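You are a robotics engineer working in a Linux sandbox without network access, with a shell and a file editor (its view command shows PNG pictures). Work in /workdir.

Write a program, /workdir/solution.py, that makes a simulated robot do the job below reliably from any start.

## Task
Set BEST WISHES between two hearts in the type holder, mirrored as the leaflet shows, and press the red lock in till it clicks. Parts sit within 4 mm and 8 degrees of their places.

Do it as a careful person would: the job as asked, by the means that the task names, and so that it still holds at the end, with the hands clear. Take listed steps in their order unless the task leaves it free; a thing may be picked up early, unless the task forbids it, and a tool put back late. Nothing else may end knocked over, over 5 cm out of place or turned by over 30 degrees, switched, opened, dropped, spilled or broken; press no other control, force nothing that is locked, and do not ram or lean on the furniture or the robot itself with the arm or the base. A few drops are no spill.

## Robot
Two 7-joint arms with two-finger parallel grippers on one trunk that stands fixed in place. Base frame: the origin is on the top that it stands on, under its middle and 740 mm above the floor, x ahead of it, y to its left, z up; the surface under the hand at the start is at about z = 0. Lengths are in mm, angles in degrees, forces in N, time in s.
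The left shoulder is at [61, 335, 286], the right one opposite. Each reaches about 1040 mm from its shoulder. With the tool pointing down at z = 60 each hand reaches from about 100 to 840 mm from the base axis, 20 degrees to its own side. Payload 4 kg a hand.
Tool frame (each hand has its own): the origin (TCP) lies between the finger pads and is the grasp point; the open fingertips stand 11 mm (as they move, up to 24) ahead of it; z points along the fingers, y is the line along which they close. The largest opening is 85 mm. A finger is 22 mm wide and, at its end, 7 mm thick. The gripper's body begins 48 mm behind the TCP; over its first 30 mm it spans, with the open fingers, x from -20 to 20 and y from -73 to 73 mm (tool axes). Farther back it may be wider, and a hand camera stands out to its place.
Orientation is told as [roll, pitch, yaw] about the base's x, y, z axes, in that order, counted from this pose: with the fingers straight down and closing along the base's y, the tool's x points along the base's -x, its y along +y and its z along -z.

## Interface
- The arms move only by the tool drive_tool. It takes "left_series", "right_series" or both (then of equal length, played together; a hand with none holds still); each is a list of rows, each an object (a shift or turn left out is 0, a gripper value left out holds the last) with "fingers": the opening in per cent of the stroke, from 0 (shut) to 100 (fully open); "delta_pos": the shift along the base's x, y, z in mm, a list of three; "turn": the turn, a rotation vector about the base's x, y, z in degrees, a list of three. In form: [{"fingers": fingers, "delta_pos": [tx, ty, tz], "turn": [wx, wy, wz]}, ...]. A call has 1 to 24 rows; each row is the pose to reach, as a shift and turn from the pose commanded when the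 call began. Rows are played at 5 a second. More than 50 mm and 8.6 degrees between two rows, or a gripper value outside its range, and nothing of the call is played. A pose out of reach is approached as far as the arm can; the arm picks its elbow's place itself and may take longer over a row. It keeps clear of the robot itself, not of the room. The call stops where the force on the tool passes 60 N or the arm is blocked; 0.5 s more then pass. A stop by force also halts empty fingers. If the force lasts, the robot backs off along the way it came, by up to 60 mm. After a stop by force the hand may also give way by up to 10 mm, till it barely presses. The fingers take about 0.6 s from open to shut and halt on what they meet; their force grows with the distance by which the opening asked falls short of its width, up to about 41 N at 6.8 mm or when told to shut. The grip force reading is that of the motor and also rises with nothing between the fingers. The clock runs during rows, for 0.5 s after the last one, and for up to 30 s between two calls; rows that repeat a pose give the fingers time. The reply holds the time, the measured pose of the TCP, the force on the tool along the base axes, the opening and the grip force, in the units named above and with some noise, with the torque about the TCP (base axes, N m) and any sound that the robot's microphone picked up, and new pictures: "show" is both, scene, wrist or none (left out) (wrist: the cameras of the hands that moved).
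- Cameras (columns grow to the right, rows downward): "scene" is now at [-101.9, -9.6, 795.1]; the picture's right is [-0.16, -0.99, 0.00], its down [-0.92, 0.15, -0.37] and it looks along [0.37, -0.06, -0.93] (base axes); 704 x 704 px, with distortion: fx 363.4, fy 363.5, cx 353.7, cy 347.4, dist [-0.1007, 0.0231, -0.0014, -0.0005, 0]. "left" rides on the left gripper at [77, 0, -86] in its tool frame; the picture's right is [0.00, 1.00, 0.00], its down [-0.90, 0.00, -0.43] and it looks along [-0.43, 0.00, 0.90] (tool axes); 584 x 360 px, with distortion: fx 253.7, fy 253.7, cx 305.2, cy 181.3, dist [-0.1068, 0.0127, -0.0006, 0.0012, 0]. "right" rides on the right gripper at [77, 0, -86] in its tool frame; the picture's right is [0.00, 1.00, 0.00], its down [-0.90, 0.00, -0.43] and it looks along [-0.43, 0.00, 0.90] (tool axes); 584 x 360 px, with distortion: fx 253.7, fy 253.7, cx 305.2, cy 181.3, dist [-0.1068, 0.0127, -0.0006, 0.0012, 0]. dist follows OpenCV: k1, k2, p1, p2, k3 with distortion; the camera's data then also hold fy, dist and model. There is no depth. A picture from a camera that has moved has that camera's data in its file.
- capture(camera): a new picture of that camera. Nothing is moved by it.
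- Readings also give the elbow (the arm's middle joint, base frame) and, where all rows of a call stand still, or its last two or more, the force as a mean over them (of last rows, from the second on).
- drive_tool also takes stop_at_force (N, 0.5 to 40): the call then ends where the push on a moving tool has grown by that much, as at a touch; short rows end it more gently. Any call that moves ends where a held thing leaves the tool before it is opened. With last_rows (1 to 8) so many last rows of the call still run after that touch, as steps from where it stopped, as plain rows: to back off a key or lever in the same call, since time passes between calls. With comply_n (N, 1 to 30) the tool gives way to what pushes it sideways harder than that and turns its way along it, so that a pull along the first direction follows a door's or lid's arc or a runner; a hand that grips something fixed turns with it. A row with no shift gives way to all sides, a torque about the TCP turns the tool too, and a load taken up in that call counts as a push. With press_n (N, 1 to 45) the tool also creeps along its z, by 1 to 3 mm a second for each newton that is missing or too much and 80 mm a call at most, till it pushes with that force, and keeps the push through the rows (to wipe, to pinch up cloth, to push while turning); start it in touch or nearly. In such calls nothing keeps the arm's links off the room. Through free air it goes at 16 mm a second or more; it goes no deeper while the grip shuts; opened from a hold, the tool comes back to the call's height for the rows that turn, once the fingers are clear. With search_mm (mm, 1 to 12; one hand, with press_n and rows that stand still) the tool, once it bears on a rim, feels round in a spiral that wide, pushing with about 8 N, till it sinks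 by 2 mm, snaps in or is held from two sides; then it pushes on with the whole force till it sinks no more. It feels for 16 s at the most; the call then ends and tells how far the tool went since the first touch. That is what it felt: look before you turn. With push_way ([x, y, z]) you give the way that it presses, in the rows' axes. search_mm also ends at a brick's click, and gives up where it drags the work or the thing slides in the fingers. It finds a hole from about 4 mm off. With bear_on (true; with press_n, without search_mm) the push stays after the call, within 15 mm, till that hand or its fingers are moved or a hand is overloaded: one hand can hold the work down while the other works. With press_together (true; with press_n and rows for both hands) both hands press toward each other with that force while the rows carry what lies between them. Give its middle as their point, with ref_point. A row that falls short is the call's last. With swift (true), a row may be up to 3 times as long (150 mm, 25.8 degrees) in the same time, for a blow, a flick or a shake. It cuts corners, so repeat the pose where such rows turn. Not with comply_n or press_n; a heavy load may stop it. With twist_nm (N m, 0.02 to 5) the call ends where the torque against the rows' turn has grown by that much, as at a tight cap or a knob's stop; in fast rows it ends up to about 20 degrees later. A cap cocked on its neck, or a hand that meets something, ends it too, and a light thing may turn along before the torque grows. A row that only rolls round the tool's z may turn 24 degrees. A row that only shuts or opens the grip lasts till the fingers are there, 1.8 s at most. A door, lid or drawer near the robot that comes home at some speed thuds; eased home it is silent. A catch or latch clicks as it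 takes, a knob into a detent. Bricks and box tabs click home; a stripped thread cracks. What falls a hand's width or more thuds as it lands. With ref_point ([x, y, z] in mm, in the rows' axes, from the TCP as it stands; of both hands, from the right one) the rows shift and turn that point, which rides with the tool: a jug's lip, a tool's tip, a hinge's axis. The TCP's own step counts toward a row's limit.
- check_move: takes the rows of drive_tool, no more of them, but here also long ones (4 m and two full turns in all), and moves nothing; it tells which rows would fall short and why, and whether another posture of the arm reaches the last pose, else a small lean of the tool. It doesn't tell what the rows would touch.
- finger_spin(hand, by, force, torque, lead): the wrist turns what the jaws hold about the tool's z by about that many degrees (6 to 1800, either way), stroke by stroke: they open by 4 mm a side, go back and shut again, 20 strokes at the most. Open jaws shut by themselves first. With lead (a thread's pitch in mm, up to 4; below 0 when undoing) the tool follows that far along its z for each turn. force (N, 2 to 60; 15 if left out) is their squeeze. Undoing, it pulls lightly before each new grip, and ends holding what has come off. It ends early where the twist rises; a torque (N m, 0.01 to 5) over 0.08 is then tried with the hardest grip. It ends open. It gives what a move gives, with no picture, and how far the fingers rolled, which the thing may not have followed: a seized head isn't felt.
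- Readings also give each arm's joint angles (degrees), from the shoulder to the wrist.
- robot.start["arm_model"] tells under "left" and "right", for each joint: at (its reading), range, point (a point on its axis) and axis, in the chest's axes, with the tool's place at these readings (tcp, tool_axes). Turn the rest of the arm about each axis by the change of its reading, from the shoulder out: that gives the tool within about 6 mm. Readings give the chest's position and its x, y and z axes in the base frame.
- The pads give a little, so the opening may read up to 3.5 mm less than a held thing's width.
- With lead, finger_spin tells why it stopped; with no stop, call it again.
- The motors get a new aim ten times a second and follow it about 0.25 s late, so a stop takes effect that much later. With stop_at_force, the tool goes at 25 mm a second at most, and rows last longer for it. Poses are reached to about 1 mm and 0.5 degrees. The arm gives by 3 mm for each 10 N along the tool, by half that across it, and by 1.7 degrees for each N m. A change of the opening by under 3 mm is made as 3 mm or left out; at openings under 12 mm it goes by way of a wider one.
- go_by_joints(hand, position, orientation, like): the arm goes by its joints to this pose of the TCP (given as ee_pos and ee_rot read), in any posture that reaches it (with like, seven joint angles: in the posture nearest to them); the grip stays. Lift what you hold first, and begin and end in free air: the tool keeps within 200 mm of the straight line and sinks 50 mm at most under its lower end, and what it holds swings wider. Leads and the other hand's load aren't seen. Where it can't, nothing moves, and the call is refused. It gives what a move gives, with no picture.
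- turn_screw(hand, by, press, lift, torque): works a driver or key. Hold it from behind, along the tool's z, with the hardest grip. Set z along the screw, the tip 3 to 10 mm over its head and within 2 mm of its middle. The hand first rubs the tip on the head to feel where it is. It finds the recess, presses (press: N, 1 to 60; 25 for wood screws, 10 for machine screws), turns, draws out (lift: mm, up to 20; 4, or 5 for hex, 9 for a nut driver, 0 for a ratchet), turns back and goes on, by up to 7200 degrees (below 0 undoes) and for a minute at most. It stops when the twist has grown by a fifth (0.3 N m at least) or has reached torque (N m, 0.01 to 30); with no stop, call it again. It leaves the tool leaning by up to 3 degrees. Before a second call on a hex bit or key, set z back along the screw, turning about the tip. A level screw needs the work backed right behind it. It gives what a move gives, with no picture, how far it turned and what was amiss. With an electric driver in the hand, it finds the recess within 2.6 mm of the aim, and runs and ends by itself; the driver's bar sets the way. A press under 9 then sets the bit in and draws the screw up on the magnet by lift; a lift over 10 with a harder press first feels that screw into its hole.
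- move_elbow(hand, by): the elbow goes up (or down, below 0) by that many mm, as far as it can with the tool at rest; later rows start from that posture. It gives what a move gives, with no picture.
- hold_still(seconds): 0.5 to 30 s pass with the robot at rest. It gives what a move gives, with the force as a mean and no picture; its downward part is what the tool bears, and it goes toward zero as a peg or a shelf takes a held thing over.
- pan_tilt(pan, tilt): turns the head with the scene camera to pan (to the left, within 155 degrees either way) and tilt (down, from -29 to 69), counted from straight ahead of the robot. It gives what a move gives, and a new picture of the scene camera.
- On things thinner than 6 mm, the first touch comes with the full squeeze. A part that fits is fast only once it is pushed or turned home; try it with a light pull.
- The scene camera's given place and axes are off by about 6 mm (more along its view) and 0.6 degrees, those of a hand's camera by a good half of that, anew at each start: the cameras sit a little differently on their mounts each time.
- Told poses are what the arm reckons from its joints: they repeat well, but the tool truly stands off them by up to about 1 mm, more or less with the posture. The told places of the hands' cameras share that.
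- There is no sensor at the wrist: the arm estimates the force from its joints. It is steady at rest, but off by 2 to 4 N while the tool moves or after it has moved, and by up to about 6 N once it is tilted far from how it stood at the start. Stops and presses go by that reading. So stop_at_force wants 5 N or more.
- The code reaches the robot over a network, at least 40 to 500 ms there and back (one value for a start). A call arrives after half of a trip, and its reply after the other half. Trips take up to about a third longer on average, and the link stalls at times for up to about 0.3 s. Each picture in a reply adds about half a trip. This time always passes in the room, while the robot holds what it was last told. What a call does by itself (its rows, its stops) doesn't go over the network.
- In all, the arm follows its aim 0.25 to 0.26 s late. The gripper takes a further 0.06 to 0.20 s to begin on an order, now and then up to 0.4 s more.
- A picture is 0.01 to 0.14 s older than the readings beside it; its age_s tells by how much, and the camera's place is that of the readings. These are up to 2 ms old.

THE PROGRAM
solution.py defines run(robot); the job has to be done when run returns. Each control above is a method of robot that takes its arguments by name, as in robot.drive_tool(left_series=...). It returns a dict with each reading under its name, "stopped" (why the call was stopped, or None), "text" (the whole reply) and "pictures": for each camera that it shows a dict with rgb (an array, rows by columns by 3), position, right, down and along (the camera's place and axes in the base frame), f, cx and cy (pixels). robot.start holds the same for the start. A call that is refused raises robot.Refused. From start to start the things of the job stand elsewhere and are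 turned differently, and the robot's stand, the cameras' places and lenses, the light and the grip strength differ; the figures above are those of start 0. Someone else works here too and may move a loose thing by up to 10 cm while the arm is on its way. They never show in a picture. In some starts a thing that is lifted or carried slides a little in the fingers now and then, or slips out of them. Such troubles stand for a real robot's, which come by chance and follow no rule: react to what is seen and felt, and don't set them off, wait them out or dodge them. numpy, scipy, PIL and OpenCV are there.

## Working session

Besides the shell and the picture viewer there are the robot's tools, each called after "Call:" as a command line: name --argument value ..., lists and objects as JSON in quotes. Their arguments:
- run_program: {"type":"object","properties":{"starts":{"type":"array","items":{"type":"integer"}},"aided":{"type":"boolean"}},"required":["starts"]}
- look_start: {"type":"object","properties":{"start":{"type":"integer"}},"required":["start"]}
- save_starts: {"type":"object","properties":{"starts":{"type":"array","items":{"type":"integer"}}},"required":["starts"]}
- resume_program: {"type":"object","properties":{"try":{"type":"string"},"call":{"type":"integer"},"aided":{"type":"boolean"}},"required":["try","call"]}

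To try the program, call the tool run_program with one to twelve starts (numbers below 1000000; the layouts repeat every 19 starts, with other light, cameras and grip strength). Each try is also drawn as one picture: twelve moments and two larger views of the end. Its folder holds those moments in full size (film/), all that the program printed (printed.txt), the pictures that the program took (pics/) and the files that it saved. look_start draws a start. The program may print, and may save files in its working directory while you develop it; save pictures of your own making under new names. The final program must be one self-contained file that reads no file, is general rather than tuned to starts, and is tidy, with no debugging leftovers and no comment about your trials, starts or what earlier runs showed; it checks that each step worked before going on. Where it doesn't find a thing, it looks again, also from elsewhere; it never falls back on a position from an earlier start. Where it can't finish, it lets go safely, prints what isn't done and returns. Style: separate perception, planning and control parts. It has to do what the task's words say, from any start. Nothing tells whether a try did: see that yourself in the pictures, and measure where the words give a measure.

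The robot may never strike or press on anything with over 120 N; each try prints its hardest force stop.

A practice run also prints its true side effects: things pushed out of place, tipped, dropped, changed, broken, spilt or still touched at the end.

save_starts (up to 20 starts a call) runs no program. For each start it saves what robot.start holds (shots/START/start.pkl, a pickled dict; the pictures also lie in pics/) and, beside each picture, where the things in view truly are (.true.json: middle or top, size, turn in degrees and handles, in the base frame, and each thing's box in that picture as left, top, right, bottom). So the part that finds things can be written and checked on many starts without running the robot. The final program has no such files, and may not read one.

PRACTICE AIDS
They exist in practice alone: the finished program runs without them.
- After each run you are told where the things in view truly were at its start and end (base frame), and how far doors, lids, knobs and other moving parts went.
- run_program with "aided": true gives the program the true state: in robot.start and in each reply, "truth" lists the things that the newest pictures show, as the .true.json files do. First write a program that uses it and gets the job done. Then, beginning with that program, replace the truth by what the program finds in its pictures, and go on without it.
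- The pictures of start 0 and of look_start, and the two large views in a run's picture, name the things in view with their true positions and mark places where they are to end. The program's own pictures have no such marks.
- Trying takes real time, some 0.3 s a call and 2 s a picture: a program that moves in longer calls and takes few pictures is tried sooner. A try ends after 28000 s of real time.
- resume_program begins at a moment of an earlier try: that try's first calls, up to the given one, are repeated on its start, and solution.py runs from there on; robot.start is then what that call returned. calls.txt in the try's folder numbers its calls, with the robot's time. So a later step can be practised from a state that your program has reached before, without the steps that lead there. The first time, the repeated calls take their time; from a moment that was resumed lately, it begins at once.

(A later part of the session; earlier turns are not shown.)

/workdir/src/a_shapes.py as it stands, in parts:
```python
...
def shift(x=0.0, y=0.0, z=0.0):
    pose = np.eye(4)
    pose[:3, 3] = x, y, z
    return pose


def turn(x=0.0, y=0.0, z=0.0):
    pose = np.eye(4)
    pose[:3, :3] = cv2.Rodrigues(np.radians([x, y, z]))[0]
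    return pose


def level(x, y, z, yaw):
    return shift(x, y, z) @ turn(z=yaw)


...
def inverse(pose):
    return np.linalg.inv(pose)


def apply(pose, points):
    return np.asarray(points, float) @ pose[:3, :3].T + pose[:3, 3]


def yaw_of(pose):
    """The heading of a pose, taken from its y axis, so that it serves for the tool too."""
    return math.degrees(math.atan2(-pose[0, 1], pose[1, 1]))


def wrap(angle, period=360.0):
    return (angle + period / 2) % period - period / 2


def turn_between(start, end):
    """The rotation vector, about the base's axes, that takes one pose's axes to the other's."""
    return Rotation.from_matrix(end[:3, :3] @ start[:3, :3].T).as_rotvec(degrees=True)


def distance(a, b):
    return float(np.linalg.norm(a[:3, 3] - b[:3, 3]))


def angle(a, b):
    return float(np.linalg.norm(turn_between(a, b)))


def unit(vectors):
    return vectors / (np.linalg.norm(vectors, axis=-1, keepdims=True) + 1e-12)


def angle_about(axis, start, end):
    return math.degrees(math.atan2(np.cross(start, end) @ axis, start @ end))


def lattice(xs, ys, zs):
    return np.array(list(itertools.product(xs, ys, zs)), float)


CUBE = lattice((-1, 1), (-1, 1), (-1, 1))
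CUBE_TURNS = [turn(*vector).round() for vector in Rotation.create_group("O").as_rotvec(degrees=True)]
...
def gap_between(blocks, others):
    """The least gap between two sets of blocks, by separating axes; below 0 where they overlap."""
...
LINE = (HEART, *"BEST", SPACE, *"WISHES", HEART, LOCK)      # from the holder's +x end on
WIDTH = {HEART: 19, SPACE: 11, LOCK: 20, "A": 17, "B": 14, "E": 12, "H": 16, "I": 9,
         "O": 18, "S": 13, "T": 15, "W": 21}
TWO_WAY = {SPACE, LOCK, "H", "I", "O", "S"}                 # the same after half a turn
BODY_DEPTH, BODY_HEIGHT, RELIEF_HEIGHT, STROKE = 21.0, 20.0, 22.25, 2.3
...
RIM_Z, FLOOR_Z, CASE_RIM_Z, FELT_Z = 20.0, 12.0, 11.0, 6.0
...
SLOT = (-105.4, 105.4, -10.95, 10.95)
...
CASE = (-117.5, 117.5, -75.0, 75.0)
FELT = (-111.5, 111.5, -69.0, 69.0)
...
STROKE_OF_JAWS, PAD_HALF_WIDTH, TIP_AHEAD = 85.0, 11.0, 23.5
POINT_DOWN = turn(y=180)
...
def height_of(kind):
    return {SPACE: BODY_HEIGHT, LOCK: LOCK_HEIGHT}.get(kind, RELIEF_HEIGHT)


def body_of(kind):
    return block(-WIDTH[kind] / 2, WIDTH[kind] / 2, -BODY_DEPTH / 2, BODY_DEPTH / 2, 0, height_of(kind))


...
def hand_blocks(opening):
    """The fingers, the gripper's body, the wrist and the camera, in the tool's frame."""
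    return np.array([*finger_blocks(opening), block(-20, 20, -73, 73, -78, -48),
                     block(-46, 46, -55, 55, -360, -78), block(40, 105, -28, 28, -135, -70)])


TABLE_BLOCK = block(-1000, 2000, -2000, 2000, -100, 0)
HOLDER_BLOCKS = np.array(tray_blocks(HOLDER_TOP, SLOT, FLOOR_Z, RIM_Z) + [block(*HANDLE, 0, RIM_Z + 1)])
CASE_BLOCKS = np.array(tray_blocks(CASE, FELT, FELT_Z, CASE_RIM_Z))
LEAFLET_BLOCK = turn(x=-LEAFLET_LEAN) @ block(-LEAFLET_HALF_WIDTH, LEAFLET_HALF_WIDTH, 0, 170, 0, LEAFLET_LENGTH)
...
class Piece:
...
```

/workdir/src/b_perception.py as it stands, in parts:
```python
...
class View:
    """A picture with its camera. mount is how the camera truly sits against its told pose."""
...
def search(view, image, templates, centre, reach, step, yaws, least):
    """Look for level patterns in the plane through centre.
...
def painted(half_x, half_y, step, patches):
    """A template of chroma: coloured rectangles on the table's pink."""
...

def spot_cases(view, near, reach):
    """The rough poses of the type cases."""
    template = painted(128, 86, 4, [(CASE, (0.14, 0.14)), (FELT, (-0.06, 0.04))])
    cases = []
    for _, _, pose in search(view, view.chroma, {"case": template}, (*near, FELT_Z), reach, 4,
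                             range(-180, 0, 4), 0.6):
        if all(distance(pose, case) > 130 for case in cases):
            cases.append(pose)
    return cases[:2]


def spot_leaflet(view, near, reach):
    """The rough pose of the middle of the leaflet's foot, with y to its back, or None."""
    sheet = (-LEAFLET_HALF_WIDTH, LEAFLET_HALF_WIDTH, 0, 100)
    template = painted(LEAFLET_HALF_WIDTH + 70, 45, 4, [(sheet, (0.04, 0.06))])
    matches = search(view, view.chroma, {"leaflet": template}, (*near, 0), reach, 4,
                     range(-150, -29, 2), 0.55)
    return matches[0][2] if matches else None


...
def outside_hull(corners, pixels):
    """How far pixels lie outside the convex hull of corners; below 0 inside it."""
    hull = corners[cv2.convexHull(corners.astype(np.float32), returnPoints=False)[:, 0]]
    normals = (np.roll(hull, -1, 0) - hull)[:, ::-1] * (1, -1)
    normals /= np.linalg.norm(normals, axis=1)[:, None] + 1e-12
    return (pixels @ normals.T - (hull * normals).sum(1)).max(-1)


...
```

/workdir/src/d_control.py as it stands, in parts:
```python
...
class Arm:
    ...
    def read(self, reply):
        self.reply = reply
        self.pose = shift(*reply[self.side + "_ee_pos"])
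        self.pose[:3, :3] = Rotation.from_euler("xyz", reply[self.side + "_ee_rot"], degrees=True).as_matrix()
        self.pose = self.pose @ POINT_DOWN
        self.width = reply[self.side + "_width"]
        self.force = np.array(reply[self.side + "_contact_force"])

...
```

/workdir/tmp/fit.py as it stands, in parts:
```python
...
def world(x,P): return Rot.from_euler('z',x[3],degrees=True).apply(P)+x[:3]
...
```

```bash
cd /workdir && cat > tmp/t1b.py <<'E'
from h import *
for w,m,st,ya in ((1,11,4,4),(1,20,4,4),(1.5,20,3,4),(1,30,3,3)):
  template = painted(117+m, 75+m, st, [(CASE, (0.14, 0.12)), (FELT, (-0.06, 0.04))])*np.float32([1,w])
  out=[]
  for s in range(19):
    d=pickle.load(open(f'shots/{s}/start.pkl','rb')); v=View(d['pictures']['scene'])
    o=[]
    for x in search(v,np.minimum(v.chroma,np.float32([0.15,0.1]))*np.float32([1,w]),{'c':template},(350,0,6),700,st,range(-180,0,ya),0.4):
        if all(distance(x[2],y[2])>130 for y in o): o.append(x)
    out.append([o[1][0],o[2][0]])
  out=np.array(out); print(w,m,st,out[:,0].min(),out[:,1].max(),(out[:,0]-out[:,1]).min())
E
python3 tmp/t1b.py
```

```text
1 11 4 0.7907435894012451 0.7039876580238342 0.1490679383277893
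1 20 4 0.8081541061401367 0.6865721344947815 0.1423071026802063
1.5 20 3 0.7919749617576599 0.6340194344520569 0.1854628324508667
1 30 3 0.8179512619972229 0.6870132684707642 0.13925695419311523
```

```bash
cd /workdir && python3 - <<'E'
s=open('src/b_perception.py').read()
i=s.index('def spot_cases'); j=s.index('def spot_leaflet')
s=s[:i]+'''def spot_cases(view, near, reach, step=4.0, yaws=range(-180, 0, 4)):
    """The poses of the type cases, good to about a step."""
    template = painted(137, 95, step, [(CASE, (0.14, 0.12)), (FELT, (-0.06, 0.04))])
    muted = np.minimum(view.chroma, np.float32([0.15, 0.1]))
    cases = []
    for _, _, pose in search(view, muted, {"case": template}, (*near, FELT_Z + 2), reach, step, yaws, 0.7):
        if all(distance(pose, case) > 130 for case in cases):
            cases.append(pose @ shift(z=-pose[2, 3]))
    return cases[:2]


'''+s[j:]
open('src/b_perception.py','w').write(s)
E
cat > src/c_planning.py <<'E'

# ======================================================================================
# Planning
# ======================================================================================

SIDES = {"left": 1, "right": -1}
UPPER_ARM, FOREARM, HAND_LENGTH = 421.0, 314.0, 310.0
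LEAST_REACH, MOST_REACH = 250.0, 715.0      # from the shoulder to the wrist
GRIP_DEPTH = 9.5            # how far the pads reach down a piece's body
CLEAR_Z = 45.0              # a carried piece's foot passes over all others at this height
TIP_IN = 10.0               # how far a piece leans as its foot enters the slot


# ---- what is where -------------------------------------------------------------------

def place_of(index):
    """A piece's place in the holder's frame."""
    widths = [WIDTH[kind] + 0.15 for kind in LINE]
    return shift(SLOT[1] - sum(widths[:index]) - widths[index] / 2, 0, FLOOR_Z)


@dataclass
class World:
    """What is known of the things: stock holds the loose pieces, count tells how many are set."""
    posts: list
    holder: np.ndarray = None
    leaflet: np.ndarray = None
    cases: list = field(default_factory=list)
    stock: list = field(default_factory=list)
    count: int = 0

    def line(self):
        return [Piece(kind, self.holder @ place_of(index)) for index, kind in enumerate(LINE[:self.count])]

    def missing(self):
        """The kinds of the pieces that are neither set nor found."""
        return Counter(LINE[self.count:] + SPARES) - Counter(piece.kind for piece in self.stock)

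    def tall_blocks(self):
        return self.posts + ([] if self.leaflet is None else [self.leaflet @ LEAFLET_BLOCK])

    def blocks(self, without=None):
        """Everything on the table."""
        pieces = [piece.body for piece in self.stock + self.line() if piece is not without]
        trays = [self.holder @ HOLDER_BLOCKS] + [case @ CASE_BLOCKS for case in self.cases]
        return np.concatenate([self.tall_blocks() + pieces] + trays)

    def free_spots(self):
        """Bare places of the table between the things, with room for the fingers."""
        things = [post[:2, 3] for post in self.tall_blocks()]
        things += [point[:2] for case in self.cases for point in apply(case @ CASE_BLOCKS[0], CUBE)]
        things += [self.holder[:2, 3]]
        spots = lattice(range(160, 620, 20), range(-500, 501, 20), [0])
        spots = spots[outside_hull(np.array(things), spots[:, :2]) < 0]
        blocks = self.blocks()
        room = np.array([gap_between([shift(*spot)], blocks) for spot in spots])
        return spots[room >= min(45, np.sort(room)[-12])]


# ---- the arms' reach -----------------------------------------------------------------

class Reach:
    """A simple model of an arm with its elbow up, to choose among poses of the tool."""

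    def __init__(self, side, shoulder):
        self.sign, self.shoulder = SIDES[side], shoulder

    def span(self, tool):
        return apply(tool, (0, 0, -HAND_LENGTH)) - self.shoulder

    def slack_yaw(self, tool):
        x, y, _ = self.span(tool)
        return self.sign * 175 + math.degrees(math.atan2(y, x))

    def unwound_yaw(self, tool):
        """The tool's yaw with as many whole turns as leave the wrist least wound."""
        return self.slack_yaw(tool) + wrap(yaw_of(tool) - self.slack_yaw(tool))

    def strain(self, *tools):
        """How near the worst of these poses takes a joint to its limit: 1 at the limit."""
        shares = []
        for tool in tools:
            span = self.span(tool)
            length = np.linalg.norm(span)
            across = unit(np.cross((0, 0, 1), span))
            cosine = min((FOREARM ** 2 + length ** 2 - UPPER_ARM ** 2) / (2 * FOREARM * length), 1)
            forearm = (cosine * span - math.sqrt(max(1 - cosine ** 2, 0)) * np.cross(span, across)) / length
            hinge = unit(np.cross(forearm, tool[:3, 2]))
            shares += [((2 * length - LEAST_REACH - MOST_REACH) / (MOST_REACH - LEAST_REACH)) ** 4,
                       abs(angle_about(forearm, across, hinge)) / 125,
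                       abs(angle_about(hinge, forearm, tool[:3, 2])) / 110,
                       abs(angle_about(tool[:3, 2], hinge, -tool[:3, 1])) / 160,
                       abs(wrap(yaw_of(tool) - self.slack_yaw(tool))) / 165]
        return max(shares)

    def eased_out(self, tool):
        """The pose, shifted away from the shoulder if the arm cannot fold far enough for it."""
        x, y, z = self.span(tool)
        lack = math.sqrt(max((LEAST_REACH + 1) ** 2 - z * z, 0)) - math.hypot(x, y)
        return shift(*max(lack, 0) * unit((x, y))) @ tool

    def route(self, start, yaw, end, obstacles, pace):
        """Poses from start to end, bowed back and up as far as it takes to pass tall obstacles."""
        ways = []
        for bow in ((0, 0, 0), (-60, 0, 20), (60, 0, 20), (-120, 0, 60), (120, 0, 60)):
            way = eased_way(start, end, self.unwound_yaw(end) - yaw, pace, bow)
            way = [self.eased_out(pose) for pose in way[:-1]] + [end]
            gaps = [gap_between(pose @ hand_blocks(STROKE_OF_JAWS), obstacles) for pose in way]
            if min(gaps) >= min(15, gaps[0], gaps[-1]):
                return way
            ways.append((min(gaps), way))
        return max(ways, key=lambda entry: entry[0])[1]


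def eased_way(start, end, yaw_change, pace, bow=(0, 0, 0)):
    """Poses from start to end, eased at both ends, at most pace mm apart."""
    lean = turn_between(turn(z=yaw_change) @ start, end)
    length = distance(start, end) + 2 * np.linalg.norm(bow)
    steps = max(2, math.ceil(1.5 * max(length / pace, math.hypot(yaw_change, *lean) / 8.3)))
    poses = []
    for t in np.arange(1, steps + 1) / steps:
        share = t * t * (3 - 2 * t)
        pose = turn(z=(share - 1) * yaw_change) @ turn(*(share * lean)) @ turn(z=yaw_change) @ start
        pose[:3, 3] = start[:3, 3] + share * (end[:3, 3] - start[:3, 3] + 4 * (1 - share) * np.array(bow))
        poses.append(pose)
    return poses


def in_steps(start, poses, pace):
    """The poses, with more between those that lie over pace mm or a row's turn apart."""
    steps = []
    for a, b in zip([start, *poses], poses):
        count = max(1, math.ceil(max(distance(a, b) / pace, angle(a, b) / 8.5)))
        for share in np.arange(1, count + 1) / count:
            pose = turn(*share * turn_between(a, b)) @ a
            pose[:3, 3] = a[:3, 3] + share * (b[:3, 3] - a[:3, 3])
            steps.append(pose)
    return steps


# ---- looking -------------------------------------------------------------------------

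def looking_at(point, yaw, pitch, sight):
    """The tool's pose that has a point at sight in the tool's own frame."""
    return level(*point, yaw) @ turn(y=pitch) @ POINT_DOWN @ shift(*-np.array(sight, float))


def overviews(point, yaws):
    """Poses from which the camera sees about a case's area around a point."""
    return [looking_at((*point[:2], 0), yaw, 0, (30, 0, 125)) for yaw in yaws]


def side_views(point, yaw):
    """Poses from which the camera sees a point closely and aslant, the better first."""
    return [looking_at((*point[:2], 14), yaw + off, pitch, sight) for off in (0, 20, -20, 35, -35)
            for pitch, sight in ((-25, (20, 0, 48)), (-12, (-15, 0, 50)), (0, (-45, 0, 50)))]


def calibration_views(holder):
    return [holder @ level(x, y, z, yaw) @ POINT_DOWN
            for x, y, z, yaw in ((0, 30, 110, 90), (-40, 0, 75, 0), (40, 0, 75, 180), (0, -35, 80, -90))]


# ---- gripping and carrying -----------------------------------------------------------

@dataclass(eq=False)
class Grip:
    """A way to take a piece: the tool's pose, the width between the pads and the opening before."""
    tool: np.ndarray
    span: float
    opening: float
    rise: float

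    @property
    def above(self):
        """The pose from which the fingers slide down along the gripped faces."""
        closing = self.tool[:3, 1]
        up = np.array([0, 0, 1]) - closing[2] * closing
        return shift(*up / up[2] * self.rise) @ self.tool


def fitted_grip(piece, tool, span, blocks):
    """The grip at this pose with the widest opening that there is room for, or None."""
    rise = max(CLEAR_Z - apply(piece.body, CUBE)[:, 2].min(), 28)
    for play, margin in ((15, 2.0), (9, 1.0), (5, 0.4)):
        if gap_between(tool @ hand_blocks(round(span + play)), [TABLE_BLOCK, *blocks]) >= margin:
            return Grip(tool, span, span + play, rise)
    return None


def setting_hold(kind, way):
    """The tool's pose in the frame of a piece that is to be set, turned by way (0 or 180).

    The pads are wider than a piece, so they end just short of the face that meets its neighbour.
    """
    return level(WIDTH[kind] / 2 - 1.0 - PAD_HALF_WIDTH, 0, BODY_HEIGHT - GRIP_DEPTH + TIP_AHEAD,
                 way) @ POINT_DOWN


def ways_to_set(reach, world, piece):
    """(strain, grip, side of the slot) for each way to take a piece straight to its place."""
    if not piece.upright:
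        return []
    ways = []
    for way in (0, 180):
        hold = setting_hold(piece.kind, way)
        grip = fitted_grip(piece, piece.pose @ hold, BODY_DEPTH, world.blocks(without=piece))
        for side in (1, -1) if grip else ():
            entry = Entry(world.count, side)
            strain = reach.strain(grip.tool, *(world.holder @ pose @ hold for pose in (entry.place, entry.on_rim)))
            ways.append((strain, grip, side))
    return [way for way in ways if way[0] < 1]


class Entry:
    """The poses of a piece, in the holder's frame, on its way into the slot.

    The slot has less play than the arm, so the piece leans: its foot comes down on one rim with
    its lower edge in the slot, that edge goes over to the wall, and the piece rights itself.
    """

    def __init__(self, index, side, room=2.5):
        self.side, self.place = side, place_of(index)
        place_x, half = self.place[0, 3], WIDTH[LINE[index]] / 2
        self.x = max(place_x - room, SLOT[0] + half + 1.3)
        self.high, self.low = (shift(min(self.x, place_x - 2.5), 0, z) for z in (CLEAR_Z, RIM_Z + 7))
        self.on_rim = self.on_edge(4.0, (2 * SLOT[3] - 4.0) * math.tan(math.radians(TIP_IN)), TIP_IN)

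    def on_edge(self, from_wall, depth, lean):
        return (shift(self.x, self.side * (SLOT[3] - from_wall), RIM_Z - depth) @ turn(x=-self.side * lean)
                @ shift(y=-self.side * BODY_DEPTH / 2))

    def to_rim(self):
        return [shift(z=z) @ self.on_rim for z in (9, 9, 7, 5, 4, 3, 2, 1, 0, -1, -2, -3, -4, -4, -4)]

    def from_rim(self):
        righting = ((4.0, 1.8, 1), (2.6, 1.8, 1), (1.3, 1.8, 1), (0, 2, 1), (-0.2, 2, 0.65),
                    (-0.3, 2, 0.3), (-0.3, 2.5, 0))
        return ([self.on_edge(from_wall, depth, share * TIP_IN) for from_wall, depth, share in righting]
                + [shift(self.x, 0, FLOOR_Z + z) for z in (3, 1.5)]
                + [shift(z=z) @ self.place for z in (1.5, 1.5, -0.3)])


def ways_to_shift(reach, world, piece, goals):
    """Yield (grip, the tool's pose at the put-down) for ways to take a piece to one of the goals,
    which are poses on something level. A fallen piece is given a quarter turn toward upright
    where that can be done."""
    blocks = world.blocks(without=piece)
    middle = piece.pose @ shift(z=height_of(piece.kind) / 2)
    options = []
    for axes in CUBE_TURNS:
        frame = middle @ axes
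        if frame[2, 2] < 0.65:
            continue
        half_x, half_y, half_z = np.abs(axes[:3, :3]).T @ np.diag(body_of(piece.kind))[:3]
        holds = [(90, pitch, half_x - 2 - PAD_HALF_WIDTH * math.cos(math.radians(pitch))) for pitch in (-27,)]
        holds += [(0, pitch, x) for pitch in (0, 15, -15, 30, 45) for x in (0, 7, -7)]
        for (tip, pitch, x), free in itertools.product(holds, (2.2, 6.5, 10)):
            z = free - half_z + PAD_HALF_WIDTH * abs(math.sin(math.radians(pitch)))
            hold = shift(x, 0, z) @ turn(y=pitch) @ shift(z=TIP_AHEAD) @ POINT_DOWN
            face = apply(inverse(hold), lattice(np.arange(0.5 - half_x, half_x), [0], np.arange(0.5 - half_z, half_z)))
            pinched = np.sum((np.abs(face[:, 0]) < PAD_HALF_WIDTH) & (face[:, 2] < TIP_AHEAD))
            rest = shift(z=half_x if tip else half_z) @ turn(y=tip)
            upness = round((rest @ inverse(axes))[2, 2])
            if pinched >= 35 and (not tip or upness > round(inverse(axes)[2, 2])):
                heading = turn(z=-yaw_of(rest @ inverse(axes))) if upness == 1 else np.eye(4)
                effort = (-upness, tip, abs(pitch) + 3 * abs(x) + 3 * free - 60 * frame[2, 2])
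                options.append((effort, frame @ hold, 2 * half_y, heading @ rest @ hold))
    for _, tool, span, put in sorted(options, key=lambda option: option[0]):
        grip = reach.strain(tool) < 1 and fitted_grip(piece, tool, span, blocks)
        if not grip:
            continue
        for goal in goals:
            end = goal @ put
            if reach.strain(end) < 0.85 and gap_between(end @ hand_blocks(round(span + 12)), blocks) > 1:
                yield grip, end
                break

E
sed -i 's/^TWO_WAY = /SPARES = ("A", "O")\nTWO_WAY = /' src/a_shapes.py
```

```text
(no output)
```

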